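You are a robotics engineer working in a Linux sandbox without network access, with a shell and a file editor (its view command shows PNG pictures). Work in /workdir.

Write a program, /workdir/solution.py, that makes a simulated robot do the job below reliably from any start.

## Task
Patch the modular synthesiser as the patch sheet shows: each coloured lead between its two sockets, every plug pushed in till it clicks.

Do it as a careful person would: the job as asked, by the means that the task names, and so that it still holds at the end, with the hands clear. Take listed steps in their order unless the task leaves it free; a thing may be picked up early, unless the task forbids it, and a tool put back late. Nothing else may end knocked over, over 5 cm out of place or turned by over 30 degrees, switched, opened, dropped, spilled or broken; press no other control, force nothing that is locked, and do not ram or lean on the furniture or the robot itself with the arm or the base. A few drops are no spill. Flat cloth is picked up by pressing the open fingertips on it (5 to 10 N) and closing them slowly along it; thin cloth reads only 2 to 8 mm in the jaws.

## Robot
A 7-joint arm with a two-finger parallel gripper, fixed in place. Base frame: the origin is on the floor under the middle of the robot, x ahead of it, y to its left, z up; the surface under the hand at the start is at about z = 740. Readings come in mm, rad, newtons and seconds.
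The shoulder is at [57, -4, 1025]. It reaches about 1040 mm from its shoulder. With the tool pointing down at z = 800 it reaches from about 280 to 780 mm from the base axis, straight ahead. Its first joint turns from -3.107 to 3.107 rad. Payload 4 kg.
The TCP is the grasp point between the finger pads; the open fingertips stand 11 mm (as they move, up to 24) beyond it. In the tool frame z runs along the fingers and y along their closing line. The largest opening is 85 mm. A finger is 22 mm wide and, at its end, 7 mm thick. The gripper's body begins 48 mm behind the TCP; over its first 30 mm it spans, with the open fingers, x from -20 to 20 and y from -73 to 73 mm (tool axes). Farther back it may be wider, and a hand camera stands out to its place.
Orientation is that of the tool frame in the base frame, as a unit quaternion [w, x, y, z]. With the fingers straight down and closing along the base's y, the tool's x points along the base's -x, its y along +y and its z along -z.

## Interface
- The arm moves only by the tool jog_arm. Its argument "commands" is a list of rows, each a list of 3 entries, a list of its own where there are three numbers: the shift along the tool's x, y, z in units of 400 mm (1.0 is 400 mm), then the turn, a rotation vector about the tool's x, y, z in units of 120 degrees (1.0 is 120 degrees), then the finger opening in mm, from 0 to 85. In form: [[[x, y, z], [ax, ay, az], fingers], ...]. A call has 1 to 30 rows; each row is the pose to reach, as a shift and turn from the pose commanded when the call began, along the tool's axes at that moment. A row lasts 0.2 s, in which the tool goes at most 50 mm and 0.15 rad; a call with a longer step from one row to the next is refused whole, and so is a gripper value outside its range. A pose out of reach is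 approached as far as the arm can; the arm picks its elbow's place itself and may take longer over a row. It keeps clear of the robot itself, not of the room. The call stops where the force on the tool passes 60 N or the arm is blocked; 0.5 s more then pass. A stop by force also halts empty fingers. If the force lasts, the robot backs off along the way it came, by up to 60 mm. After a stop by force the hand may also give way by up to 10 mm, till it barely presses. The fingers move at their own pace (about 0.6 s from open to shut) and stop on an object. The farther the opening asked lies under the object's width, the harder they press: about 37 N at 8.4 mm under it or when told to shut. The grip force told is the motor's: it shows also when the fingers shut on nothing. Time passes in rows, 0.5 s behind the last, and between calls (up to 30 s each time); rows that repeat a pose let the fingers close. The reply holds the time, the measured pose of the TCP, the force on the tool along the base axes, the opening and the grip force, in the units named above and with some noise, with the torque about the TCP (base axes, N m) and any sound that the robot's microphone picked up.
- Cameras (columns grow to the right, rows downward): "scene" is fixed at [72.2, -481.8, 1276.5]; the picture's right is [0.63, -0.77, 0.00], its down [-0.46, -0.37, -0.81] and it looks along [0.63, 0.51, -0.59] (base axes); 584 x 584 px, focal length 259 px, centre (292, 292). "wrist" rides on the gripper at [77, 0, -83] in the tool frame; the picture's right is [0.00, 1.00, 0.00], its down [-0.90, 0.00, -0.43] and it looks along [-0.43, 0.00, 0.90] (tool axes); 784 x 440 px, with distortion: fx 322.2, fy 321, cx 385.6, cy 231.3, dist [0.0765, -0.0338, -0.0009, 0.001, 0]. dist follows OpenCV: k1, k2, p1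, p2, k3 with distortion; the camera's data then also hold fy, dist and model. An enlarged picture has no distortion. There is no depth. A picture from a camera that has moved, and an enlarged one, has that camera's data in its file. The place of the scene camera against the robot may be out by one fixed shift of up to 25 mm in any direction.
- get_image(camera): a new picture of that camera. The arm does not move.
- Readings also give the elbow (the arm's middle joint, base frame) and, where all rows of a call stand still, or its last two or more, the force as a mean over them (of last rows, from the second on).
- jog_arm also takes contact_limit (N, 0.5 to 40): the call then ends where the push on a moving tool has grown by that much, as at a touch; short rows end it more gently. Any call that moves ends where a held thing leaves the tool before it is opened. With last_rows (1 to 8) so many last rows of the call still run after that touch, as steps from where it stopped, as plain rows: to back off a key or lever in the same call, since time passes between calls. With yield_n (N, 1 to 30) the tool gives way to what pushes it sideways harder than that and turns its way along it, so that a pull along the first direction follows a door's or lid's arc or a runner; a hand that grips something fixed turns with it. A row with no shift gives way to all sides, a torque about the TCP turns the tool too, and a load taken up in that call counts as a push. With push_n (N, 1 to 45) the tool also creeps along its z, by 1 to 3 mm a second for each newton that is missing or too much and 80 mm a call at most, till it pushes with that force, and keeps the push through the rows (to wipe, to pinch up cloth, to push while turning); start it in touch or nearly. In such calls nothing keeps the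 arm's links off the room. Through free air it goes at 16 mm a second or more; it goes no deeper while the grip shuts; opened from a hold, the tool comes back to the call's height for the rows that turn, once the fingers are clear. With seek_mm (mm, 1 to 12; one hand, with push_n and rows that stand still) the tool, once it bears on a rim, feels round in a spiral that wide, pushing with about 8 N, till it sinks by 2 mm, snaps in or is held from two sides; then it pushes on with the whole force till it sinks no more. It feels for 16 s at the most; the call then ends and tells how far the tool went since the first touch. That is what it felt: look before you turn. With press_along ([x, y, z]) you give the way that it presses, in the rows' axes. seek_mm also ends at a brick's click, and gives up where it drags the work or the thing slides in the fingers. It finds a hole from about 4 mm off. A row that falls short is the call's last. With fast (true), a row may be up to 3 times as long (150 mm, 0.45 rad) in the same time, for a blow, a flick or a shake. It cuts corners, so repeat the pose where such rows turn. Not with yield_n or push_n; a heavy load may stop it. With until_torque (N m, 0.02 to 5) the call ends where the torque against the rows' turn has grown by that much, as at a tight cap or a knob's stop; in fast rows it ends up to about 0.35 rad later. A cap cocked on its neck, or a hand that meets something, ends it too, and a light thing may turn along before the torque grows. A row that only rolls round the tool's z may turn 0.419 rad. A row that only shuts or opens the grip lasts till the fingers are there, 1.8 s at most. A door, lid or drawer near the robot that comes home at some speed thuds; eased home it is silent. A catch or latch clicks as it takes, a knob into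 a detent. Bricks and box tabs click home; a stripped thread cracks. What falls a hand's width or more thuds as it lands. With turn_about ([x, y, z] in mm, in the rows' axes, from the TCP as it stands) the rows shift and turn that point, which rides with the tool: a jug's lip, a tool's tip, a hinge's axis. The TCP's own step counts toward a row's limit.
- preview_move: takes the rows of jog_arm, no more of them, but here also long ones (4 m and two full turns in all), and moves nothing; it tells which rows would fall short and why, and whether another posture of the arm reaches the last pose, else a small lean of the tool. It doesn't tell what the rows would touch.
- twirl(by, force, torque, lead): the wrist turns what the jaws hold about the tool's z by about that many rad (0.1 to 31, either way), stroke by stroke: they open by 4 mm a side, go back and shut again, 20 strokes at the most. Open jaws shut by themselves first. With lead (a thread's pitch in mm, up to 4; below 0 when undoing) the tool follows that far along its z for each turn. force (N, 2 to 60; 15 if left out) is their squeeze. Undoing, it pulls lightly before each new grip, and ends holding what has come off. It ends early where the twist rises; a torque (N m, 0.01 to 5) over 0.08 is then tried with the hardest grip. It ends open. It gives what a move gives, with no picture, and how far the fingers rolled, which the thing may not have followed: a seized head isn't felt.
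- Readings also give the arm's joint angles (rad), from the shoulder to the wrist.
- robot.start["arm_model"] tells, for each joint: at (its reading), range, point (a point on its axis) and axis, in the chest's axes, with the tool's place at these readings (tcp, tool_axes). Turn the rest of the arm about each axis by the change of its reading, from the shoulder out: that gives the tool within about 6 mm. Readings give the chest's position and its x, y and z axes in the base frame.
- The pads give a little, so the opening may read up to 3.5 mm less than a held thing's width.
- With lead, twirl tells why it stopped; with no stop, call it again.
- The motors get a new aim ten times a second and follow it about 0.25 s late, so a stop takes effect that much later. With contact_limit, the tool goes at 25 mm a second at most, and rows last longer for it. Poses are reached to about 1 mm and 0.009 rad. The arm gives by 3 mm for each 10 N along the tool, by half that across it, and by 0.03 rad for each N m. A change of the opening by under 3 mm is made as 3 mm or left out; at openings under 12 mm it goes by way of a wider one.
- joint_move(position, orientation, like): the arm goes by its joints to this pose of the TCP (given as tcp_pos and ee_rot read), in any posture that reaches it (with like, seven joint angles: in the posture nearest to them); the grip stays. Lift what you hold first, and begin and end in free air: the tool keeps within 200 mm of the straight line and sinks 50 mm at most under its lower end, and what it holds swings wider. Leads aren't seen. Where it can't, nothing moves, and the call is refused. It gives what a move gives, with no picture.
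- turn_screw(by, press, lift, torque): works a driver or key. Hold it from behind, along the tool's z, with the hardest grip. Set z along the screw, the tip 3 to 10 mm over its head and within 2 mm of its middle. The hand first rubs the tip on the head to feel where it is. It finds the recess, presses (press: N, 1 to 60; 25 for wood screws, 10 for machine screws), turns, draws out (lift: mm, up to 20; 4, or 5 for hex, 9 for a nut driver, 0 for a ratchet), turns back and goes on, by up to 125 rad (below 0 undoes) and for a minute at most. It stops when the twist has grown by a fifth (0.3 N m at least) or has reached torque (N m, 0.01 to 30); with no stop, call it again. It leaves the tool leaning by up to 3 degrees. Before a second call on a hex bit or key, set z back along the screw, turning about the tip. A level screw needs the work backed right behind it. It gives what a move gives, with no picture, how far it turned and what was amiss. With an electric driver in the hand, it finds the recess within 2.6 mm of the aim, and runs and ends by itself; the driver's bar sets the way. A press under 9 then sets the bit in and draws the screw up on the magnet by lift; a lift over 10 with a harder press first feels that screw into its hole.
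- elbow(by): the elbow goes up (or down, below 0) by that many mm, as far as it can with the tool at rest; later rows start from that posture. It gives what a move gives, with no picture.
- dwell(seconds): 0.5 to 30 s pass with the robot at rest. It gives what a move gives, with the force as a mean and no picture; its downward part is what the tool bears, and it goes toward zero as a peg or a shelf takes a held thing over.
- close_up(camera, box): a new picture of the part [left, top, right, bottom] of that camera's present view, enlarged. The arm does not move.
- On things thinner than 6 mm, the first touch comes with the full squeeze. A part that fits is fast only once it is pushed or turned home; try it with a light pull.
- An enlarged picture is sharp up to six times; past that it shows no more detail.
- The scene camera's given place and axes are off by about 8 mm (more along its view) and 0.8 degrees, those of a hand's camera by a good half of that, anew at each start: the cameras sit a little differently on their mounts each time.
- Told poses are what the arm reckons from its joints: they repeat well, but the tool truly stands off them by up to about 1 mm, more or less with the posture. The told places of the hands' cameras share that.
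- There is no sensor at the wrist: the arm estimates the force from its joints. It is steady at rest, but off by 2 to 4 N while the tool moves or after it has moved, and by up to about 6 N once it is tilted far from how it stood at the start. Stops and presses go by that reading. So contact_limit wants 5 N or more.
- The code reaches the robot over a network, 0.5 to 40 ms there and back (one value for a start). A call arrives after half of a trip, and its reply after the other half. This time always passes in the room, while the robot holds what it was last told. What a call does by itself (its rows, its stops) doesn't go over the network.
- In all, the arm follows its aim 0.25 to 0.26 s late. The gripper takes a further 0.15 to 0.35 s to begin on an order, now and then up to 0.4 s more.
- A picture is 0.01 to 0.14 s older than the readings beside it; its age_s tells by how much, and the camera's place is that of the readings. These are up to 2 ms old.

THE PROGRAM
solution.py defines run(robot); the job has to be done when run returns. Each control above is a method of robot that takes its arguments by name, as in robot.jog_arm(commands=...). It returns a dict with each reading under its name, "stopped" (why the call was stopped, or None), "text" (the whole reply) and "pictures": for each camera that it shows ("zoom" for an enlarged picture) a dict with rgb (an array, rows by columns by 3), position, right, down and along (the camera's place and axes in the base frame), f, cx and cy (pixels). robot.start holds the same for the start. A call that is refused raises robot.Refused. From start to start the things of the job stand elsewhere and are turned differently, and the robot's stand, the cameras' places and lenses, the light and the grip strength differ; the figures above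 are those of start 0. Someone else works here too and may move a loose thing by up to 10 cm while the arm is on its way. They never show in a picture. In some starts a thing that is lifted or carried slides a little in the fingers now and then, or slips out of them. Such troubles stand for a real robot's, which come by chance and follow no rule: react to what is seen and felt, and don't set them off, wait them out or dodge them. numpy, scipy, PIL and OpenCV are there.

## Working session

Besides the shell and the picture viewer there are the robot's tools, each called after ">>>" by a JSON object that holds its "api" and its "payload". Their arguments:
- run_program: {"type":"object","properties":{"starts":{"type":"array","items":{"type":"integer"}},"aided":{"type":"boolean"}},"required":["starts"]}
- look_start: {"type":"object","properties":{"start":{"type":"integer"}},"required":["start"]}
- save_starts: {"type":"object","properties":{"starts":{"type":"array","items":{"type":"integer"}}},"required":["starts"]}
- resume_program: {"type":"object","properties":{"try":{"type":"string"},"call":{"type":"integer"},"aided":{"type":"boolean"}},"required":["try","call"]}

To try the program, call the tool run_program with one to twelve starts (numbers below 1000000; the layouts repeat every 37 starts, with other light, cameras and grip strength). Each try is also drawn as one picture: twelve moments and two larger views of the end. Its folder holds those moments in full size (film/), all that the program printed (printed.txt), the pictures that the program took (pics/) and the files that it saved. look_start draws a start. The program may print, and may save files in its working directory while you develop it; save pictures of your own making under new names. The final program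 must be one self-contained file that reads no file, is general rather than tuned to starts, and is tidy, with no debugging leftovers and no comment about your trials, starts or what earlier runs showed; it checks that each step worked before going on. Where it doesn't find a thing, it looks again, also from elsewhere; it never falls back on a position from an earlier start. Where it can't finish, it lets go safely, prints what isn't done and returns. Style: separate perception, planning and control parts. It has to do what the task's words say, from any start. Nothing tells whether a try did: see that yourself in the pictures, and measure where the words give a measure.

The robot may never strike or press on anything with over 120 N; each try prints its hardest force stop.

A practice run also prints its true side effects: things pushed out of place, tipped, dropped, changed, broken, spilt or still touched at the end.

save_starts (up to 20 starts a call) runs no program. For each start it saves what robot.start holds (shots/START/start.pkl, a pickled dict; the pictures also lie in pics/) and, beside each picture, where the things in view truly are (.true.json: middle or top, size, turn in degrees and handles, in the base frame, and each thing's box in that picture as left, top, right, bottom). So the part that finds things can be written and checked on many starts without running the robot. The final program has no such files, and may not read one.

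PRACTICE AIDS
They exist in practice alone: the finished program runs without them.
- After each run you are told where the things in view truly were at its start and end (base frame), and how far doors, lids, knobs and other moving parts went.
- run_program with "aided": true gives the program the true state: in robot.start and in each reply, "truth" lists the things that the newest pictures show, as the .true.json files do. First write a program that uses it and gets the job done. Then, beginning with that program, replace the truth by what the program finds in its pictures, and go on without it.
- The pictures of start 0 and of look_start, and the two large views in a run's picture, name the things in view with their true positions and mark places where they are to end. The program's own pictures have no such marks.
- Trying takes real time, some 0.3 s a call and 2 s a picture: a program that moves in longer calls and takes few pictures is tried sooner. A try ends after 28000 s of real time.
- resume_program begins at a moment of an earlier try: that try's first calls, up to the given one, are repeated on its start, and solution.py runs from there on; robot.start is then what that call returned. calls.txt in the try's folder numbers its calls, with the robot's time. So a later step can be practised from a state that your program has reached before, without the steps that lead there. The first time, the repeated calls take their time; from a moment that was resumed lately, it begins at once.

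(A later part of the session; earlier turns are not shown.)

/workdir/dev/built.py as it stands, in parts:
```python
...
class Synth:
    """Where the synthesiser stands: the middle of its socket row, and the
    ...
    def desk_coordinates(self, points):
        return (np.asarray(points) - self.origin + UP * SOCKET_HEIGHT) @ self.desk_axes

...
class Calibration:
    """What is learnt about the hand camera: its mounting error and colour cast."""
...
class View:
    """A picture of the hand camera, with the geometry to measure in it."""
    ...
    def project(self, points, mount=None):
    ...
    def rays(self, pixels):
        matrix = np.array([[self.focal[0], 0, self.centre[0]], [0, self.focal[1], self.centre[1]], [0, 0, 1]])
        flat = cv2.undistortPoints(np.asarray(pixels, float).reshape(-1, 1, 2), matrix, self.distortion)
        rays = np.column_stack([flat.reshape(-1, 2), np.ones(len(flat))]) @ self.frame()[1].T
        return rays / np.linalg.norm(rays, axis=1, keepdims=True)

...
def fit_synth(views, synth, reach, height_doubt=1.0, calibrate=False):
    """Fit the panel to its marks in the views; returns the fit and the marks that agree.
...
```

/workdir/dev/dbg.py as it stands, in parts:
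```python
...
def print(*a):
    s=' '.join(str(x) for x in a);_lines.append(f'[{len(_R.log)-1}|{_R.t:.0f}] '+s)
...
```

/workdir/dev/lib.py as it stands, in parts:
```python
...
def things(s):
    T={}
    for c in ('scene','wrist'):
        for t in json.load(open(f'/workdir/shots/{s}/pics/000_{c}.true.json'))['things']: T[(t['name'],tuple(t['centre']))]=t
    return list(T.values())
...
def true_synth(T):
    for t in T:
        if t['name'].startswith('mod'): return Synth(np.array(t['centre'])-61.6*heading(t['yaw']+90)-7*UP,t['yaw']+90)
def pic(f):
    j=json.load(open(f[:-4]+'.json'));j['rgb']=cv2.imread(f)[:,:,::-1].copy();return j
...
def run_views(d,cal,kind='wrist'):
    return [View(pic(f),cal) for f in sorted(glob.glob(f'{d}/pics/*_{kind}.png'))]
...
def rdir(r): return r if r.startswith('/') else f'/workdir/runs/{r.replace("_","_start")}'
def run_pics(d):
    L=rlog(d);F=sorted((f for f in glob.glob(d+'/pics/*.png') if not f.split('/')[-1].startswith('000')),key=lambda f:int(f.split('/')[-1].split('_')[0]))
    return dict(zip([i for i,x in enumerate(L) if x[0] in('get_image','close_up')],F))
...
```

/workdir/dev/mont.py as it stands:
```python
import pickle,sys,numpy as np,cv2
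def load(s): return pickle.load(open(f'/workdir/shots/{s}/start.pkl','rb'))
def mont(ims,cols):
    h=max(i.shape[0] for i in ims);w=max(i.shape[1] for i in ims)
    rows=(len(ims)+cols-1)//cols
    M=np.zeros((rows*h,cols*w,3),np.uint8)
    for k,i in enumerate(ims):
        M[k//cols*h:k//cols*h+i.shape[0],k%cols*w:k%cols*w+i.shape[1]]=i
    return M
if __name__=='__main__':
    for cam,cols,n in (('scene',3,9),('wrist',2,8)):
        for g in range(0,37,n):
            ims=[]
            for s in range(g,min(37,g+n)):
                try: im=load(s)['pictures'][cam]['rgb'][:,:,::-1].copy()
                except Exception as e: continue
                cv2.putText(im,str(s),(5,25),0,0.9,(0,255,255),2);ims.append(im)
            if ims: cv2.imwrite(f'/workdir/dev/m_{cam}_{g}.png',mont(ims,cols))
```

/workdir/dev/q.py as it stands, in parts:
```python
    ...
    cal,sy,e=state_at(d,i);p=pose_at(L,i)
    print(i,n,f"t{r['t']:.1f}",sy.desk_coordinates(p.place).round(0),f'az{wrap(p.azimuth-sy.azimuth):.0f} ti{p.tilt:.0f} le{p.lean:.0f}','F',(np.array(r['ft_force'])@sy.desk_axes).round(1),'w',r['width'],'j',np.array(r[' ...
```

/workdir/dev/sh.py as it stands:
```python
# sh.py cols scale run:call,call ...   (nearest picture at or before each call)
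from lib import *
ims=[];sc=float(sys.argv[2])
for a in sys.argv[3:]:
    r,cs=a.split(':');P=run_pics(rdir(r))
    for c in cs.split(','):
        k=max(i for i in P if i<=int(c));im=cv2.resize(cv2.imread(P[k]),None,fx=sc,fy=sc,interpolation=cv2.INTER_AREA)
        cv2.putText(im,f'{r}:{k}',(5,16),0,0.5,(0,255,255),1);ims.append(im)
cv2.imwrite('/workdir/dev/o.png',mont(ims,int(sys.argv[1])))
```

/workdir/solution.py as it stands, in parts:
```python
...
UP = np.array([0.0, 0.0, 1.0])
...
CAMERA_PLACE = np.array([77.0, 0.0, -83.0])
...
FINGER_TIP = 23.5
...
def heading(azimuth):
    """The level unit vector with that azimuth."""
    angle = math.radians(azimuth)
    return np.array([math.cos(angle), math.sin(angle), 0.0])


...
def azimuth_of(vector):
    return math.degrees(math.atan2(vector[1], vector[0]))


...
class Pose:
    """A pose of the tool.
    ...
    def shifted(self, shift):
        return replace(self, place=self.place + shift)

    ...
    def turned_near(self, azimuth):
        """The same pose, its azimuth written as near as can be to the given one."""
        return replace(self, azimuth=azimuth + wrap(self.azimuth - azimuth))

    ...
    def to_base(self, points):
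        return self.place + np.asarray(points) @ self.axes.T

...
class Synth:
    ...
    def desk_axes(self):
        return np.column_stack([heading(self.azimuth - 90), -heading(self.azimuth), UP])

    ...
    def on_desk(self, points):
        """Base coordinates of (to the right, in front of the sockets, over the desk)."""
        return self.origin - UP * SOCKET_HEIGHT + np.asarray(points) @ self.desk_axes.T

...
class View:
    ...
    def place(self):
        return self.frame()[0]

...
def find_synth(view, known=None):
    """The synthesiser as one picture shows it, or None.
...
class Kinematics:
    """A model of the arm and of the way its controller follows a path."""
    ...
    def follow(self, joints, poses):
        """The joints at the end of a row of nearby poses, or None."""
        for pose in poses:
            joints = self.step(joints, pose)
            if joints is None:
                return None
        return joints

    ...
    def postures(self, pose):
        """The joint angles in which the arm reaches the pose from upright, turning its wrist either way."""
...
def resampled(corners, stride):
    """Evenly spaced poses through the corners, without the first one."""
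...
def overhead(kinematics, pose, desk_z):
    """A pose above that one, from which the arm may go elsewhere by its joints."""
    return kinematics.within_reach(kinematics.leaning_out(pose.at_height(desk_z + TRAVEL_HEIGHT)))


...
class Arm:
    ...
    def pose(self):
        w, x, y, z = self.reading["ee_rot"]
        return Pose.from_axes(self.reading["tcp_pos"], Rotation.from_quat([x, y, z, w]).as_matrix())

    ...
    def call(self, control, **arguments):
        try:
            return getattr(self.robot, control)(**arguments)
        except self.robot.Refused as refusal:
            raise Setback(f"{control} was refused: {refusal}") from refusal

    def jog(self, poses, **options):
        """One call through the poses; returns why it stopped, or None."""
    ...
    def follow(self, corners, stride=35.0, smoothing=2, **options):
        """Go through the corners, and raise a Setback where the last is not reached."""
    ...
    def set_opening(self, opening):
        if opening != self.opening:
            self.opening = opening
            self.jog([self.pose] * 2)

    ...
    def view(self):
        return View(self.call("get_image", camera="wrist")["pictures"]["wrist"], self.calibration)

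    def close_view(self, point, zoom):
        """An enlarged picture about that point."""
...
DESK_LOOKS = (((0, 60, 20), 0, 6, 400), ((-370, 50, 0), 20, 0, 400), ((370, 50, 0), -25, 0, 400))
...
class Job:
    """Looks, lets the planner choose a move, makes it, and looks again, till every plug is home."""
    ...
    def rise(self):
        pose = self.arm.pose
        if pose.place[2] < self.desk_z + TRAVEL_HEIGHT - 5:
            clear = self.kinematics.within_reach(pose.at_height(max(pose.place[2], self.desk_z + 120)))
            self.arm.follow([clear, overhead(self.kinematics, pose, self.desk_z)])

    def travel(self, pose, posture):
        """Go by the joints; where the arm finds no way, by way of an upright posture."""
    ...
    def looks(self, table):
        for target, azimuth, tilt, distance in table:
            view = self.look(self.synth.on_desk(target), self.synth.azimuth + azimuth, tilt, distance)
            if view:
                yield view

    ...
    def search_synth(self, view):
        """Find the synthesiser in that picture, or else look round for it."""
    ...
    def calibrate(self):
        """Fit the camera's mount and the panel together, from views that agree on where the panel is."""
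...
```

View /workdir/dev/o.png

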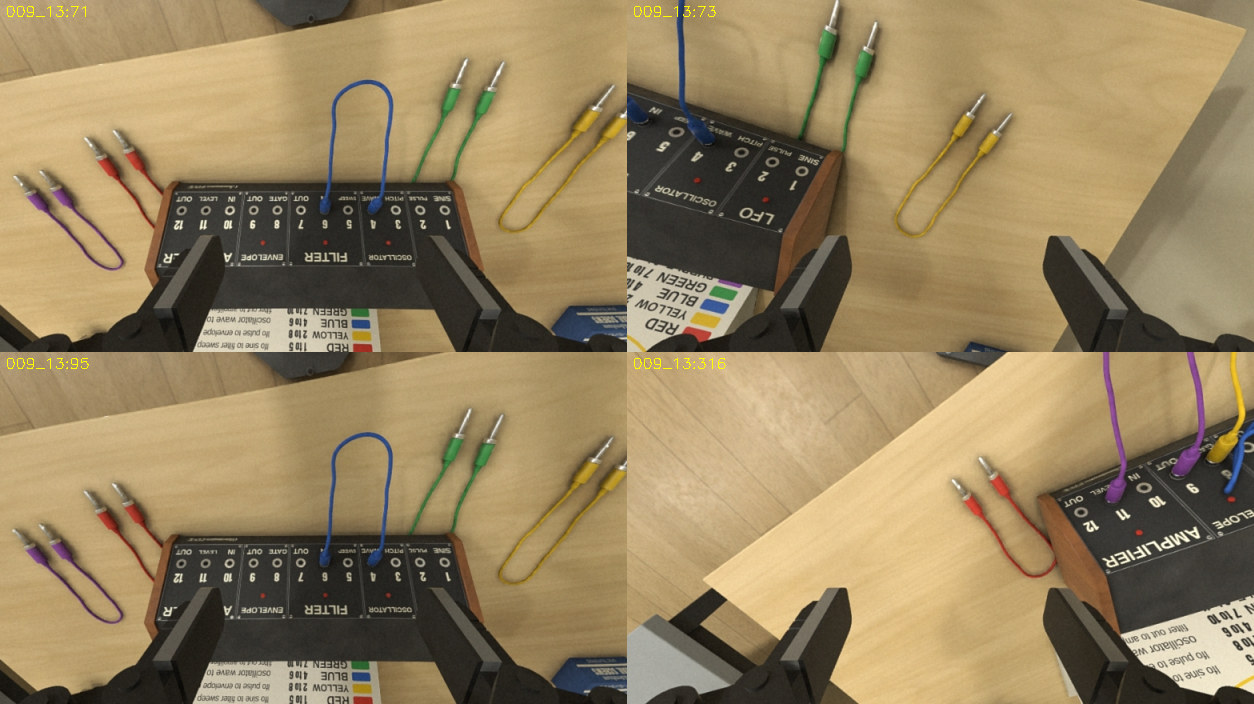

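```bash
cd /workdir/dev; rm -f o.png; python - <<'E'
from lib import *
print(sorted(run_pics(rdir('009_13')))[-16:])
E
python sh.py 2 0.8 009_13:312,314,336,338; ls ../runs/009_start13; ls ../runs/009_start13/film; cat ../shots/13/pics/000_scene.true.json | head -c 1500
```

```text
[282, 288, 290, 292, 296, 298, 303, 312, 314, 316, 320, 322, 327, 336, 338, 340]
calls.txt
film
film.png
log.pkl
pics
printed.txt
solution.py
states.pkl
trace.txt
00_0s.png
01_41s.png
02_72s.png
03_114s.png
04_151s.png
05_205s.png
06_289s.png
07_366s.png
08_464s.png
09_601s.png
10_771s.png
11_955s.png
{"time_s": 0.0, "things": [{"name": "red synthesiser lead", "centre": [473.0, -317.0, 743.0], "corners": [[388.0, -303.0, 747.0], [392.0, -348.0, 747.0], [537.0, -332.0, 742.0], [524.0, -285.0, 742.0]], "top_z": 747.0, "box": [339, 282, 381, 309]}, {"name": "red synthesiser plug", "centre": [353.0, -306.0, 747.0], "size": [15.0, 15.0, 74.0], "yaw": -84.0, "tilt": 90, "foot_top_z": [740.0, 755.0], "box": [320, 299, 339, 311]}, {"name": "red synthesiser plug", "centre": [358.0, -352.0, 747.0], "size": [15.0, 15.0, 74.0], "yaw": -84.0, "tilt": 90, "foot_top_z": [740.0, 755.0], "box": [330, 308, 349, 321]}, {"name": "yellow synthesiser lead", "centre": [530.0, 324.0, 743.0], "corners": [[430.0, 339.0, 747.0], [595.0, 278.0, 742.0], [611.0, 318.0, 742.0], [447.0, 381.0, 747.0]], "top_z": 747.0, "box": [266, 204, 298, 211]}, {"name": "yellow synthesiser plug", "centre": [414.0, 394.0, 747.0], "size": [15.0, 15.0, 74.0], "yaw": -112.0, "tilt": 90, "foot_top_z": [740.0, 755.0], "box": [251, 205, 266, 208]}, {"name": "yellow synthesiser plug", "centre": [397.0, 352.0, 747.0], "size": [15.0, 15.0, 74.0], "yaw": -112.0, "tilt": 90, "foot_top_z": [740.0, 755.0], "box": [251, 209, 266, 213]}, {"name": "blue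 synthesiser lead", "centre": [356.0, -56.0, 743.0], "corners": [[301.0, -123.0, 747.0], [343.0, -141.0, 747.0], [402.0, -1.0, 742.0], [362.0, 11.0, 742.0]], "top_z": 747.0, "box": [282, 248, 300, 274]}, {"name": "blue synthesiser plug", "centre": [287.0, -155.0, 747.0], "size": [15.0, 
```

View /workdir/dev/o.png

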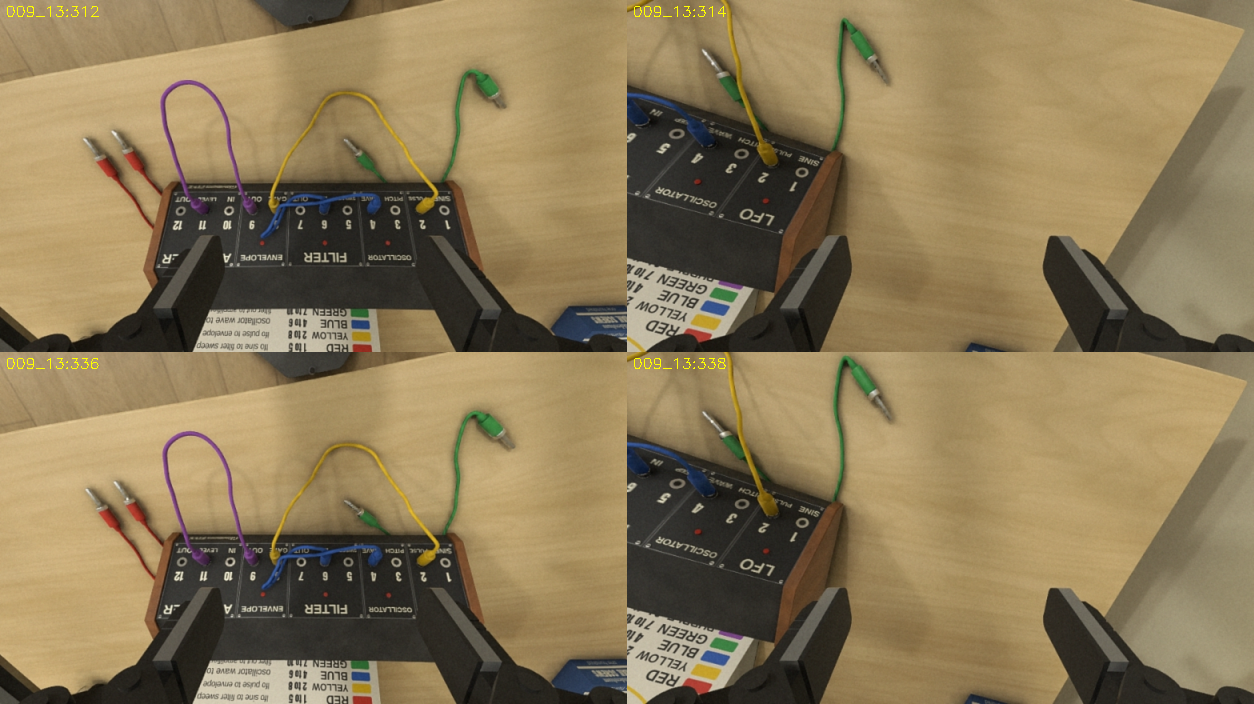

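```bash
cd /workdir/dev; python - <<'E'
from lib import *
S=pickle.load(open('synths.pkl','rb'))
print(type(S), list(S.items())[:1] if isinstance(S,dict) else S[:1])
for s in range(37):
    T=things(s);sy=true_synth(T)
    for t in T:
        if t['name'].endswith('lead'):
            c=sy.desk_coordinates(np.array(t['corners']))
            pts=np.vstack([np.linspace(c[i],c[(i+1)%len(c)],20) for i in range(len(c))])
            depth=np.minimum.reduce([230-np.abs(pts[:,0]),23-pts[:,1],146+pts[:,1]]).max()
            if depth>-3: print(s,t['name'].split()[0],f'depth {depth:.0f}',' '.join(f'({a:.0f},{b:.0f},{h:.0f})' for a,b,h in c))
print([t for t in things(13) if t['name'].startswith('mod')])
E
```

```text
<class 'dict'> [(0, (array([663.37,  19.7 , 796.82]), np.float64(9.432120374621809)))]
0 green depth 77 (-161,95,7) (-97,-37,2) (-133,-54,2) (-203,75,7)Traceback (most recent call last):
  File "<stdin>", line 8, in <module>
AttributeError: 'NoneType' object has no attribute 'desk_coordinates'
```

```bash
cd /workdir/dev; python - <<'E'
from lib import *
S=pickle.load(open('synths.pkl','rb'))
for s in range(37):
    T=things(s);sy=true_synth(T) or Synth(*S[s])
    n=0
    for t in T:
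        if t['name'].endswith('lead'):
            n+=1
            c=sy.desk_coordinates(np.array(t['corners']))
            pts=np.vstack([np.linspace(c[i],c[(i+1)%len(c)],20) for i in range(len(c))])
            depth=np.minimum.reduce([230-np.abs(pts[:,0]),23-pts[:,1],146+pts[:,1]]).max()
            if depth>-3: print(s,t['name'].split()[0],f'depth {depth:.0f}',' '.join(f'({a:.0f},{b:.0f},{h:.0f})' for a,b,h in c))
    if n<5: print(s,'only',n)
print([t for t in things(13) if t['name'].startswith('mod')])
E
```

```text
0 green depth 77 (-161,95,7) (-97,-37,2) (-133,-54,2) (-203,75,7)
1 red depth 6 (231,90,8) (307,-33,3) (267,-53,3) (193,66,8)
1 blue depth -0 (-40,127,8) (-21,85,8) (-160,23,3) (-173,63,3)
1 green depth 14 (-238,94,8) (-195,81,8) (-236,-61,3) (-273,-50,3)
2 red depth 1 (255,60,7) (300,53,7) (274,-91,2) (229,-75,2)
3 green depth 53 (-193,118,6) (-155,-25,1) (-192,-34,1) (-237,106,6)
5 red depth 25 (190,142,7) (227,114,7) (139,-2,2) (106,34,2)
6 only 4
7 red depth 48 (123,121,7) (169,121,7) (165,-25,2) (120,-20,2)
10 green depth 1 (-230,101,7) (-191,76,7) (-271,-49,2) (-304,-27,2)
13 red depth 2 (267,39,7) (311,28,7) (272,-113,2) (228,-93,2)
13 green depth 42 (-183,129,7) (-168,-18,2) (-207,-21,2) (-230,125,7)
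14 red depth 51 (183,91,7) (230,89,7) (223,-56,2) (179,-50,2)
14 green depth 7 (-265,-55,7) (-198,-187,2) (-233,-204,2) (-306,-76,7)
15 green depth 52 (-214,114,5) (-169,-27,0) (-206,-39,0) (-257,100,5)
16 green depth 32 (-174,143,7) (-121,5,2) (-158,-9,2) (-217,127,7)
18 red depth 67 (194,94,7) (237,83,7) (199,-57,2) (157,-42,2)
19 red depth 28 (237,69,9) (281,58,9) (244,-83,4) (202,-67,4)
19 green depth 66 (-199,78,9) (-153,73,9) (-166,-74,4) (-205,-69,4)
20 green depth 3 (-105,168,7) (-99,21,2) (-138,20,2) (-152,167,7)
22 green depth 6 (-254,60,7) (-209,68,7) (-250,-80,2) (-286,-72,2)
25 green depth 1 (-273,91,-1) (-228,90,-1) (-231,-58,-6) (-269,-56,-6)
27 green depth 63 (-240,93,7) (-141,-17,2) (-170,-43,2) (-274,62,7)
28 red depth 0 (195,96,7) (288,-38,2) (264,-51,2) (192,91,7)
28 blue depth -1 (47,94,7) (56,49,7) (-95,24,2) (-98,65,2)
28 green depth 42 (-188,126,7) (-109,2,2) (-141,-19,2) (-227,101,7)
29 green depth 6 (-205,90,6) (-201,85,6) (-249,-61,1) (-283,-50,1)
30 green depth 27 (-113,142,7) (-134,-4,2) (-173,1,2) (-159,148,7)
31 red depth -1 (238,89,7) (302,-33,2) (273,-46,2) (192,87,7)
31 green depth 11 (-184,165,7) (-144,144,7) (-210,12,2) (-245,30,2)
33 green depth 3 (-266,114,7) (-227,-29,2) (-264,-38,2) (-311,101,7)Traceback (most recent call last):
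  File "<stdin>", line 4, in <module>
KeyError: 34
```

```bash
cd /workdir/dev; python - <<'E'
from lib import *
for s in (3,13,14,15,18,19):
    T=things(s);sy=true_synth(T)
    st=pickle.load(open(f'/workdir/shots/{s}/start.pkl','rb'));K=Kinematics(st)
    if sy: print(s,sy.desk_coordinates(K.shoulder).round(),round(sy.azimuth))
    else: print(s,None)
E
cat > exp_feet.py <<'E'

def run(robot):
    job=Job(robot);arm=job.arm
    job.synth=job.search_synth(job.start_view);job.calibrate();sy=job.synth
    def go(p):
        x,y,z,w=Rotation.from_matrix(p.axes).as_quat()
        arm.reading=arm.call("joint_move",position=p.place.tolist(),orientation=[w,x,y,z])
    for eye,target in (((-400,-40,24),(-200,-10,0)),((-370,110,24),(-200,0,0)),((400,-100,24),(200,-30,0)),((-40,150,24),(-200,0,0))):
        eye=sy.on_desk(eye);target=sy.on_desk(target)
        p=Pose(np.zeros(3),azimuth_of(target-eye),50);p=p.shifted(eye-p.to_base(CAMERA_PLACE))
        try:
            go(p.shifted(UP*170))
            arm.jog(resampled([arm.pose.turned_near(p.azimuth),p],25)+[p],contact_limit=10)
            print(sy.desk_coordinates(arm.pose.to_base(CAMERA_PLACE)),arm.reading['stopped'])
            arm.view();arm.close_view(target,3)
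            q=arm.pose;arm.jog(resampled([q,q.shifted(UP*200)],30))
        except Setback as e: print(e)
E
cat src/*.py exp_feet.py > ../solution.py
```

```text
3 None
13 [ 19. 410. 285.] -9
14 [133. 477. 285.] 47
15 None
18 [ 10. 402. 285.] -8
19 None
```

>>> {"api": "run_program", "payload": {"starts": [13], "aided": true}}

```text
start 13: the program ran to its end; ended at 65 s after 21 calls; force stops 0; side effects: none; picture: runs/010_start13/film.png
truly, at the start (base frame, mm): red synthesiser lead middle [473.0, -317.0, 743.0]; red synthesiser plug middle [353.0, -306.0, 747.0], turned -84.0 degrees; red synthesiser plug middle [358.0, -352.0, 747.0], turned -84.0 degrees; yellow synthesiser lead middle [530.0, 324.0, 743.0]; yellow synthesiser plug middle [414.0, 394.0, 747.0], turned -112.0 degrees; yellow synthesiser plug middle [397.0, 352.0, 747.0], turned -112.0 degrees; blue synthesiser lead middle [356.0, -56.0, 743.0]; blue synthesiser plug middle [287.0, -155.0, 747.0], turned -24.0 degrees; blue synthesiser plug middle [329.0, -173.0, 747.0], turned -24.0 degrees; green synthesiser lead middle [455.0, 157.0, 743.0]; green synthesiser plug middle [347.0, 210.0, 747.0], turned -105.0 degrees; green synthesiser plug middle [335.0, 165.0, 747.0], turned -105.0 degrees; purple synthesiser lead middle [517.0, -472.0, 743.0]; purple synthesiser plug middle [398.0, -454.0, 747.0], turned -88.0 degrees; purple synthesiser plug middle [399.0, -500.0, 747.0], turned -88.0 degrees; modular synthesiser middle [529.0, -55.0, 804.0], turned -99.0 degrees
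truly, at the end (base frame, mm): red synthesiser lead middle [473.0, -317.0, 743.0]; red synthesiser plug middle [353.0, -306.0, 747.0], turned -84.0 degrees; red synthesiser plug middle [358.0, -352.0, 747.0], turned -84.0 degrees; yellow synthesiser lead middle [530.0, 324.0, 743.0]; yellow synthesiser plug middle [414.0, 394.0, 747.0], turned -112.0 degrees; yellow synthesiser plug middle [397.0, 352.0, 747.0], turned -112.0 degrees; blue synthesiser lead middle [356.0, -56.0, 743.0]; blue synthesiser plug middle [287.0, -155.0, 747.0], turned -24.0 degrees; blue synthesiser plug middle [329.0, -173.0, 747.0], turned -24.0 degrees; green synthesiser lead middle [455.0, 157.0, 743.0]; green synthesiser plug middle [347.0, 210.0, 747.0], turned -105.0 degrees; green synthesiser plug middle [335.0, 165.0, 747.0], turned -105.0 degrees; purple synthesiser lead middle [517.0, -472.0, 743.0]; purple synthesiser plug middle [398.0, -454.0, 747.0], turned -88.0 degrees; purple synthesiser plug middle [399.0, -500.0, 747.0], turned -88.0 degrees; modular synthesiser middle [529.0, -55.0, 804.0], turned -99.0 degrees
A look failed: joint_move was refused: it found no way there; nothing moved
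joint_move was refused: it found no way there; nothing moved
[-369.69817177  109.7271299    23.57822257] None
joint_move was refused: it found no way there; nothing moved
joint_move was refused: it found no way there; nothing moved
```

```bash
cd /workdir/dev; ls ../runs/010_start13/pics | grep png; rm -f o.png; python - <<'E'
from lib import *
F=sorted(glob.glob('/workdir/runs/010_start13/pics/*.png'))[-2:]
cv2.imwrite('o.png',mont([np.clip((cv2.imread(f)/255.)**0.6*255,0,255).astype(np.uint8) for f in F],2))
E
```

```text
000_scene.png
000_wrist.png
003_wrist.png
006_wrist.png
008_wrist.png
011_wrist.png
018_wrist.png
024_wrist.png
025_zoom.png
```

View /workdir/dev/o.png

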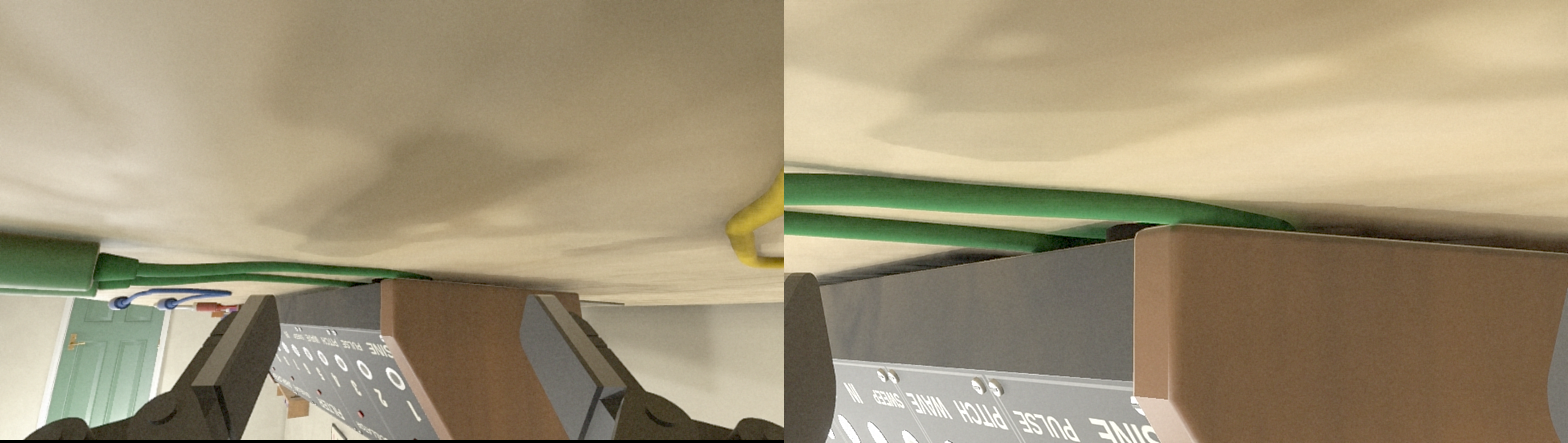

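```bash
cd /workdir/dev; rm -f o.png; python - <<'E'
from lib import *
d='/workdir/runs/010_start13';cal=Calibration();V=run_views(d,cal)[:6]
sy=next(s for s in map(find_synth,V) if s)
for reach in (9,3.5,3.5): sy,m=fit_synth(V,sy,reach,10,True)
print(sy, cal.mount)
v=View(pic(d+'/pics/025_zoom.png'),cal)
print('eye',sy.desk_coordinates(v.place))
for px in ((323,226),(340,222),(370,222),(323,238),(352,238),(390,226)):
    r=v.rays([px])[0]@sy.desk_axes;e=sy.desk_coordinates(v.place)
    print(px,[ (e+r*(h-e[2])/r[2]).round(0) for h in (0,3,6)])
im=np.clip((v.rgb[:,:,::-1]/255.)**0.45*255,0,255).astype(np.uint8)
for p in [(-230,23,h) for h in (0,2,4,6,8)]+[(-200,0,0),(-195,5,0),(-190,0,0),(-200,8,0)]:
    q=v.project(sy.on_desk(p));print(p,q.round(1))
cv2.imwrite('o.png',cv2.resize(im[180:280,220:540][::-1,::-1],None,fx=4,fy=4,interpolation=cv2.INTER_CUBIC))
E
```

```text
Synth(origin=array([467.4 , -45.48, 796.61]), azimuth=np.float64(-8.849897192893497)) [-4.7  -0.29  4.65  0.   -0.    0.  ]
eye [-363.5   111.45   23.18]
(323, 226) [array([-178.,    4.,    0.]), array([-202.,   18.,    3.]), array([-226.,   32.,    6.])]
(340, 222) [array([-187.,    5.,    0.]), array([-210.,   19.,    3.]), array([-233.,   32.,    6.])]
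(370, 222) [array([-191.,   -0.,    0.]), array([-213.,   14.,    3.]), array([-235.,   29.,    6.])]
(323, 238) [array([-155.,  -10.,    0.]), array([-182.,    6.,    3.]), array([-209.,   22.,    6.])]
(352, 238) [array([-159.,  -15.,    0.]), array([-185.,    1.,    3.]), array([-212.,   17.,    6.])]
(390, 226) [array([-187.,   -8.,    0.]), array([-210.,    7.,    3.]), array([-232.,   23.,    6.])]
(-230, 23, 0) [381.2 190.7]
(-230, 23, 2) [381.2 202.8]
(-230, 23, 4) [381.2 215. ]
(-230, 23, 6) [381.2 227.3]
(-230, 23, 8) [381.2 239.6]
(-200, 0, 0) [394.  217.6]
(-195, 5, 0) [359.9 218.3]
(-190, 0, 0) [367.3 222.2]
(-200, 8, 0) [360.6 214.9]
```

View /workdir/dev/o.png

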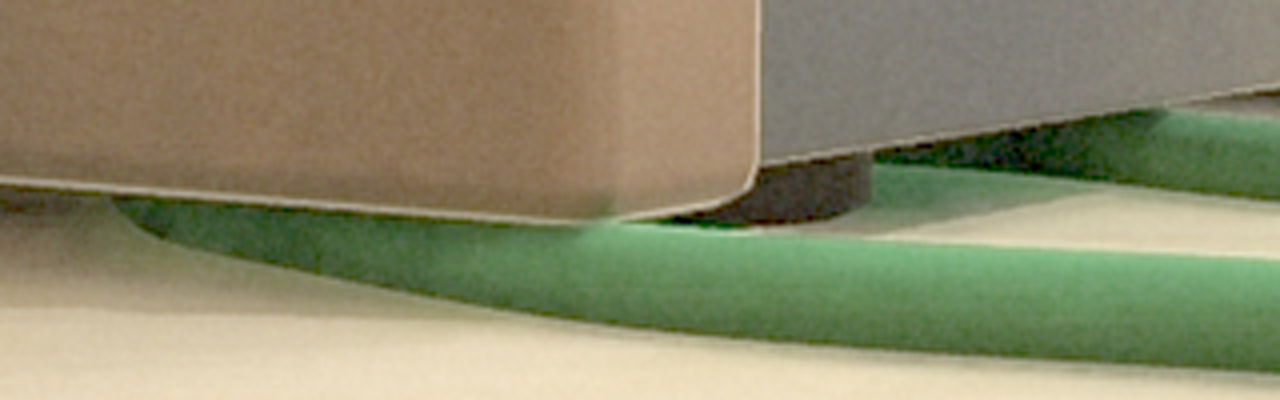

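```bash
cd /workdir/dev; cat > exp_lift.py <<'E'

def run(robot):
    np.set_printoptions(suppress=True,precision=1)
    job=Job(robot);arm=job.arm
    job.synth=job.search_synth(job.start_view);job.calibrate();sy=job.synth
    def say(t): print(t,sy.desk_coordinates(arm.pose.place),'F',np.array(arm.reading['ft_force'])@sy.desk_axes,'w',arm.width,(arm.reading['stopped'] or '')[:50],[l for l in arm.reading['text'].splitlines() if l.startswith('heard')])
    p=Pose(sy.on_desk((-223,-75,128+FINGER_TIP)),sy.azimuth,0)
    e=overhead(job.kinematics,p,job.desk_z)
    job.travel(e,job.kinematics.postures(e)[0]);arm.set_opening(26.)
    arm.follow([p.shifted(UP*25)]);arm.view();say('over')
    arm.jog(resampled([arm.pose,p.shifted(-UP*12)],3),contact_limit=6);say('touch')
    arm.jog([arm.pose.shifted(UP*1)]*2);say('eased')
    arm.set_opening(0.);say('shut');arm.view()
    a=arm.pose
    for h in (4,8,12,16,20):
        arm.jog([a.shifted(UP*h)]*3);say(f'up {h}')
    arm.view()
    b=replace(a.shifted(UP*20+heading(sy.azimuth)*40),azimuth=a.azimuth-5)
    arm.jog(resampled([a.shifted(UP*20),b],4)+[b]*2);say('back')
    arm.jog(resampled([b,b.shifted(-UP*20)],3)+[b.shifted(-UP*20)]*2);say('down')
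    arm.set_opening(26.);say('open');job.rise()
    list(job.looks(DESK_LOOKS[:2]))
E
cat src/*.py exp_lift.py > ../solution.py
```

```text
(no output)
```

>>> {"api": "run_program", "payload": {"starts": [13], "aided": true}}

```text
start 13: the program ran to its end; ended at 83 s after 36 calls; force stops 0; side effects: none; picture: runs/011_start13/film.png
truly, at the start (base frame, mm): red synthesiser lead middle [473.0, -317.0, 743.0]; red synthesiser plug middle [353.0, -306.0, 747.0], turned -84.0 degrees; red synthesiser plug middle [358.0, -352.0, 747.0], turned -84.0 degrees; yellow synthesiser lead middle [530.0, 324.0, 743.0]; yellow synthesiser plug middle [414.0, 394.0, 747.0], turned -112.0 degrees; yellow synthesiser plug middle [397.0, 352.0, 747.0], turned -112.0 degrees; blue synthesiser lead middle [356.0, -56.0, 743.0]; blue synthesiser plug middle [287.0, -155.0, 747.0], turned -24.0 degrees; blue synthesiser plug middle [329.0, -173.0, 747.0], turned -24.0 degrees; green synthesiser lead middle [455.0, 157.0, 743.0]; green synthesiser plug middle [347.0, 210.0, 747.0], turned -105.0 degrees; green synthesiser plug middle [335.0, 165.0, 747.0], turned -105.0 degrees; purple synthesiser lead middle [517.0, -472.0, 743.0]; purple synthesiser plug middle [398.0, -454.0, 747.0], turned -88.0 degrees; purple synthesiser plug middle [399.0, -500.0, 747.0], turned -88.0 degrees; modular synthesiser middle [529.0, -55.0, 804.0], turned -99.0 degrees
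truly, at the end (base frame, mm): red synthesiser lead middle [473.0, -320.0, 743.0]; red synthesiser plug middle [353.0, -306.0, 747.0], turned -85.0 degrees; red synthesiser plug middle [358.0, -352.0, 747.0], turned -85.0 degrees; yellow synthesiser lead middle [530.0, 324.0, 743.0]; yellow synthesiser plug middle [414.0, 394.0, 747.0], turned -112.0 degrees; yellow synthesiser plug middle [397.0, 352.0, 747.0], turned -112.0 degrees; blue synthesiser lead middle [356.0, -56.0, 743.0]; blue synthesiser plug middle [287.0, -155.0, 747.0], turned -24.0 degrees; blue synthesiser plug middle [329.0, -173.0, 747.0], turned -24.0 degrees; green synthesiser lead middle [455.0, 157.0, 743.0]; green synthesiser plug middle [347.0, 210.0, 748.0], turned -105.0 degrees; green synthesiser plug middle [335.0, 165.0, 747.0], turned -105.0 degrees; purple synthesiser lead middle [517.0, -472.0, 743.0]; purple synthesiser plug middle [398.0, -454.0, 747.0], turned -88.0 degrees; purple synthesiser plug middle [399.0, -500.0, 747.0], turned -88.0 degrees
A look failed: joint_move was refused: it found no way there; nothing moved
over [-222.6  -75.6  176.7] F [ 0.7  2.  -0.9] w 26.5  []
touch [-223.1  -74.8  148.4] F [ 0.5  1.1 -0.1] w 26.5 stopped in row 13: the force on the tool changed b []
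eased [-223.2  -75.1  149.4] F [ 0.1  0.9 -1. ] w 26.5  []
shut [-223.4  -75.1  149.4] F [-0.7  1.  -0.5] w 14.0  []
up 4 [-223.4  -75.1  149.4] F [ -1.   -0.4 -10.3] w 14.0  []
up 8 [-223.2  -74.9  150. ] F [ -2.2  -3.4 -23.4] w 14.0  []
up 12 [-220.3  -73.6  160. ] F [  3.8   0.  -25.6] w 14.0  []
up 16 [-220.   -74.7  163.5] F [  8.4   0.6 -25.7] w 14.0  []
up 20 [-230.   -77.4  186.4] F [0.2 0.6 0.4] w 0.0 stopped in row 3: the held thing left the tool; th []
back [-223.1 -114.9  169.5] F [ 0.4  0.6 -0.9] w 0.0  []
down [-223.8 -115.5  152.5] F [2.3 2.1 4.1] w 0.0  []
open [-223.8 -115.3  152.4] F [ 1.5  1.  -0.4] w 26.0  []
```

```bash
cd /workdir/dev; rm -f o.png; python - <<'E'
from lib import *
F=sorted(glob.glob('/workdir/runs/011_start13/pics/*.png'))[-5:];print(F)
ims=[np.clip((cv2.imread(f)/255.)**0.7*255,0,255).astype(np.uint8) for f in F]
cv2.imwrite('o.png',mont([cv2.resize(i[220:440,190:582],None,fx=1.6,fy=1.6) for i in ims[1:3]]+[cv2.resize(i,None,fx=0.8,fy=0.8) for i in ims[3:]],2))
E
tail -18 ../runs/011_start13/calls.txt | cut -c1-150
```

```text
['/workdir/runs/011_start13/pics/023_wrist.png', '/workdir/runs/011_start13/pics/028_wrist.png', '/workdir/runs/011_start13/pics/035_wrist.png', '/workdir/runs/011_start13/pics/044_wrist.png', '/workdir/runs/011_start13/pics/046_wrist.png']
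17 60.2 s jog_arm
18 61.5 s jog_arm
19 61.5 s get_image
20 62.7 s jog_arm
21 63.8 s jog_arm
22 64.9 s jog_arm
23 66.0 s jog_arm
24 67.0 s jog_arm
25 67.0 s get_image
26 70.1 s jog_arm
27 72.4 s jog_arm
28 74.3 s jog_arm
29 76.0 s jog_arm
30 78.7 s joint_move
31 80.4 s jog_arm
32 80.4 s get_image
33 82.9 s joint_move
34 82.9 s get_image
```

View /workdir/dev/o.png

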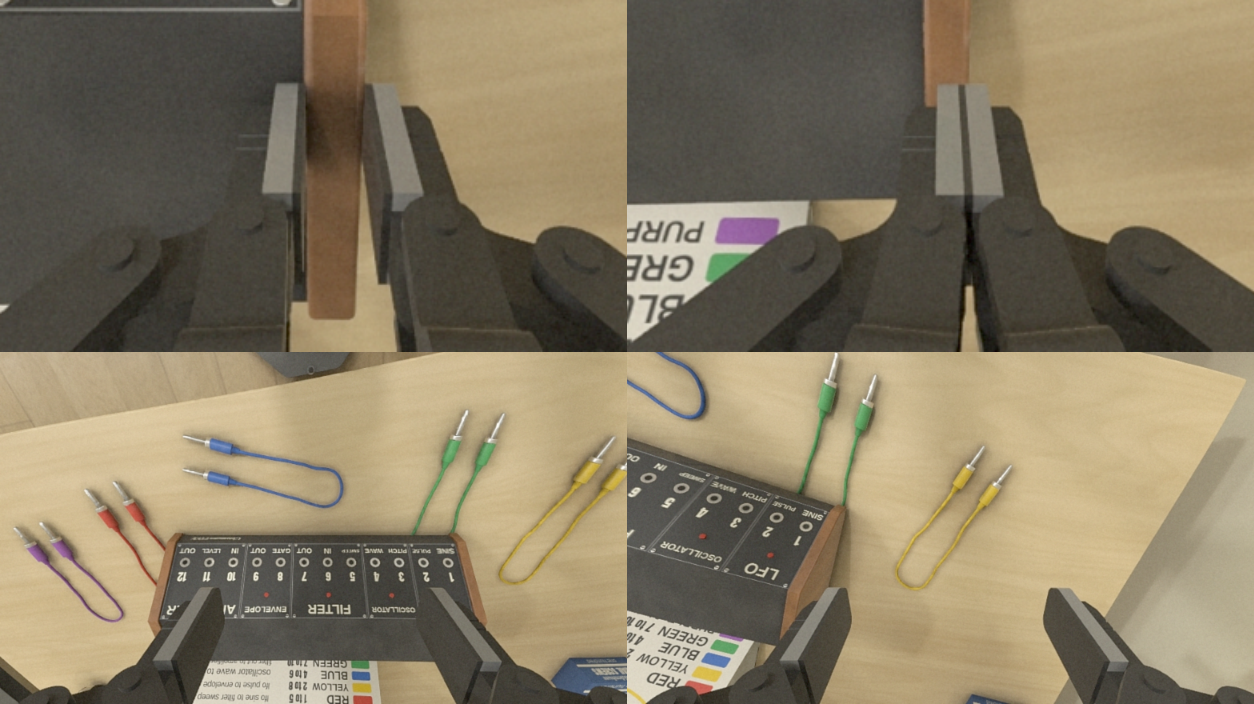

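```bash
cd /workdir/dev; python - <<'E'
from lib import *
import collections
c=collections.Counter()
for s in range(37):
    for t in things(s): c[t['name']]+=1
print(c)
E
cat > exp_lift.py <<'E'

def run(robot):
    np.set_printoptions(suppress=True,precision=1)
    job=Job(robot);arm=job.arm
    job.synth=job.search_synth(job.start_view);job.calibrate();sy=job.synth
    side=1 if abs(sy.azimuth-47)<3 or np.linalg.norm(sy.origin[:2]-(467.4,-45.5))>3 else -1
    def say(t): print(t,sy.desk_coordinates(arm.pose.place),'F',np.array(arm.reading['ft_force'])@sy.desk_axes,'w',arm.width,(arm.reading['stopped'] or '')[:50],[l for l in arm.reading['text'].splitlines() if l.startswith('heard')])
    p=Pose(sy.on_desk((side*223,-65,128+FINGER_TIP)),sy.azimuth,0)
    e=overhead(job.kinematics,p,job.desk_z)
    job.travel(e,job.kinematics.postures(e)[0]);arm.set_opening(24.)
    arm.follow([p.shifted(UP*10)]);say('over')
    arm.jog(resampled([arm.pose,p.shifted(-UP*12)],2),contact_limit=6);say('touch')
    arm.set_opening(0.);say('shut')
    a=arm.pose
    def at(up,back,inw): return replace(a.shifted(sy.desk_axes@(-side*inw,-back,up)),azimuth=a.azimuth+side*math.degrees(back/413))
    arm.jog([at(9,0,0.5),at(16,0,2.5),at(16,2,2.5),at(16,14,3),at(16,29,3.5),at(16,40,4),at(13,40,3.5),at(5,40,2),at(0,40,2)]);say('moved')
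    arm.set_opening(24.);say('open');job.rise()
    V=list(job.looks(DESK_LOOKS[:1]+DESK_LOOKS[1+(side>0):][:1]));s2=find_synth(V[0],sy);print(sy.desk_coordinates(s2.origin),s2.azimuth-sy.azimuth,sy.desk_coordinates(s2.on_desk((side*190,-2,0))))
E
cat src/*.py exp_lift.py > ../solution.py
```

```text
Counter({'red synthesiser plug': 74, 'blue synthesiser plug': 74, 'purple synthesiser plug': 74, 'green synthesiser plug': 72, 'yellow synthesiser plug': 65, 'red synthesiser lead': 37, 'yellow synthesiser lead': 37, 'blue synthesiser lead': 37, 'purple synthesiser lead': 37, 'green synthesiser lead': 36, 'modular synthesiser': 23})
```

>>> {"api": "run_program", "payload": {"starts": [13,18], "aided": true}}

```text
start 13: the program ran to its end; ended at 73 s after 26 calls; force stops 0; side effects: none; picture: runs/012_start13/film.png
truly, at the start (base frame, mm): red synthesiser lead middle [473.0, -317.0, 743.0]; red synthesiser plug middle [353.0, -306.0, 747.0], turned -84.0 degrees; red synthesiser plug middle [358.0, -352.0, 747.0], turned -84.0 degrees; yellow synthesiser lead middle [530.0, 324.0, 743.0]; yellow synthesiser plug middle [414.0, 394.0, 747.0], turned -112.0 degrees; yellow synthesiser plug middle [397.0, 352.0, 747.0], turned -112.0 degrees; blue synthesiser lead middle [356.0, -56.0, 743.0]; blue synthesiser plug middle [287.0, -155.0, 747.0], turned -24.0 degrees; blue synthesiser plug middle [329.0, -173.0, 747.0], turned -24.0 degrees; green synthesiser lead middle [455.0, 157.0, 743.0]; green synthesiser plug middle [347.0, 210.0, 747.0], turned -105.0 degrees; green synthesiser plug middle [335.0, 165.0, 747.0], turned -105.0 degrees; purple synthesiser lead middle [517.0, -472.0, 743.0]; purple synthesiser plug middle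 [398.0, -454.0, 747.0], turned -88.0 degrees; purple synthesiser plug middle [399.0, -500.0, 747.0], turned -88.0 degrees; modular synthesiser middle [529.0, -55.0, 804.0], turned -99.0 degrees
truly, at the end (base frame, mm): red synthesiser lead middle [473.0, -317.0, 743.0]; red synthesiser plug middle [353.0, -306.0, 747.0], turned -84.0 degrees; red synthesiser plug middle [358.0, -352.0, 747.0], turned -84.0 degrees; yellow synthesiser lead middle [530.0, 324.0, 743.0]; yellow synthesiser plug middle [414.0, 394.0, 747.0], turned -112.0 degrees; yellow synthesiser plug middle [397.0, 352.0, 747.0], turned -112.0 degrees; blue synthesiser lead middle [356.0, -56.0, 743.0]; blue synthesiser plug middle [287.0, -155.0, 747.0], turned -24.0 degrees; blue synthesiser plug middle [329.0, -173.0, 747.0], turned -24.0 degrees; green synthesiser lead middle [478.0, 155.0, 743.0]; green synthesiser plug middle [370.0, 205.0, 748.0], turned -103.0 degrees; green synthesiser plug middle [356.0, 160.0, 748.0], turned -102.0 degrees; purple synthesiser lead middle [517.0, -472.0, 743.0]; purple synthesiser plug middle [398.0, -454.0, 747.0], turned -88.0 degrees; purple synthesiser plug middle [399.0, -500.0, 747.0], turned -88.0 degrees
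A look failed: joint_move was refused: it found no way there; nothing moved
over [-222.8  -65.   160.8] F [ 1.   2.  -1.3] w 24.4  []
touch [-222.9  -65.1  148.4] F [0.8 1.9 0.2] w 24.4 stopped in row 10: the force on the tool changed b []
shut [-223.4  -65.3  148.8] F [0.1 1.8 1.3] w 14.0  []
moved [-222.4 -101.9  149.2] F [-1.   3.  -7.2] w 14.0  []
open [-222.7 -101.1  149.3] F [ 1.5  0.3 -0.1] w 23.7  []
[ -5.3 -18.   57.1] -4.508119604777429 [-194.6  -34.9    0.1]

start 18: the program ran to its end; ended at 82 s after 23 calls; force stops 0; side effects: none; picture: runs/012_start18/film.png
truly, at the start (base frame, mm): red synthesiser lead middle [423.0, -238.0, 743.0]; red synthesiser plug middle [304.0, -229.0, 747.0], turned -83.0 degrees; red synthesiser plug middle [309.0, -274.0, 747.0], turned -83.0 degrees; yellow synthesiser lead middle [552.0, 409.0, 743.0]; yellow synthesiser plug middle [437.0, 338.0, 747.0], turned -68.0 degrees; blue synthesiser lead middle [306.0, -27.0, 743.0]; blue synthesiser plug middle [308.0, -148.0, 747.0], turned 12.0 degrees; blue synthesiser plug middle [353.0, -138.0, 747.0], turned 12.0 degrees; green synthesiser lead middle [442.0, 197.0, 743.0]; green synthesiser plug middle [350.0, 223.0, 747.0], turned -123.0 degrees; green synthesiser plug middle [324.0, 185.0, 747.0], turned -123.0 degrees; purple synthesiser lead middle [432.0, -430.0, 743.0]; purple synthesiser plug middle [311.0, -428.0, 747.0], turned -80.0 degrees; purple synthesiser plug middle [320.0, -473.0, 747.0], turned -80.0 degrees; modular synthesiser middle [520.0, -55.0, 804.0], turned -98.0 degrees
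truly, at the end (base frame, mm): red synthesiser lead middle [423.0, -238.0, 743.0]; red synthesiser plug middle [304.0, -229.0, 747.0], turned -83.0 degrees; red synthesiser plug middle [309.0, -274.0, 748.0], turned -83.0 degrees; yellow synthesiser lead middle [552.0, 409.0, 743.0]; blue synthesiser lead middle [306.0, -27.0, 743.0]; blue synthesiser plug middle [308.0, -148.0, 747.0], turned 12.0 degrees; blue synthesiser plug middle [353.0, -138.0, 747.0], turned 12.0 degrees; green synthesiser lead middle [443.0, 198.0, 743.0]; green synthesiser plug middle [350.0, 223.0, 747.0], turned -123.0 degrees; green synthesiser plug middle [324.0, 185.0, 747.0], turned -123.0 degrees; purple synthesiser lead middle [432.0, -430.0, 743.0]; purple synthesiser plug middle [311.0, -428.0, 747.0], turned -80.0 degrees; purple synthesiser plug middle [320.0, -473.0, 747.0], turned -80.0 degrees
over [222.6 -65.4 161.4] F [ 1.1  1.2 -0.8] w 24.0  []
touch [223.5 -65.2 148.1] F [0.5 1.6 0.2] w 24.0 stopped in row 10: the force on the tool changed b []
shut [223.3 -65.3 148.5] F [0.3 0.8 0.8] w 13.9  []
moved [ 225.4 -103.8  149.3] F [  5.4   3.4 -13.7] w 13.9  []
open [ 225.4 -103.9  149.7] F [ 0.5  0.6 -0.5] w 23.6  []
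[  9.2 -18.5  57. ] 5.177242225455812 [198.2 -37.7   0. ]
```

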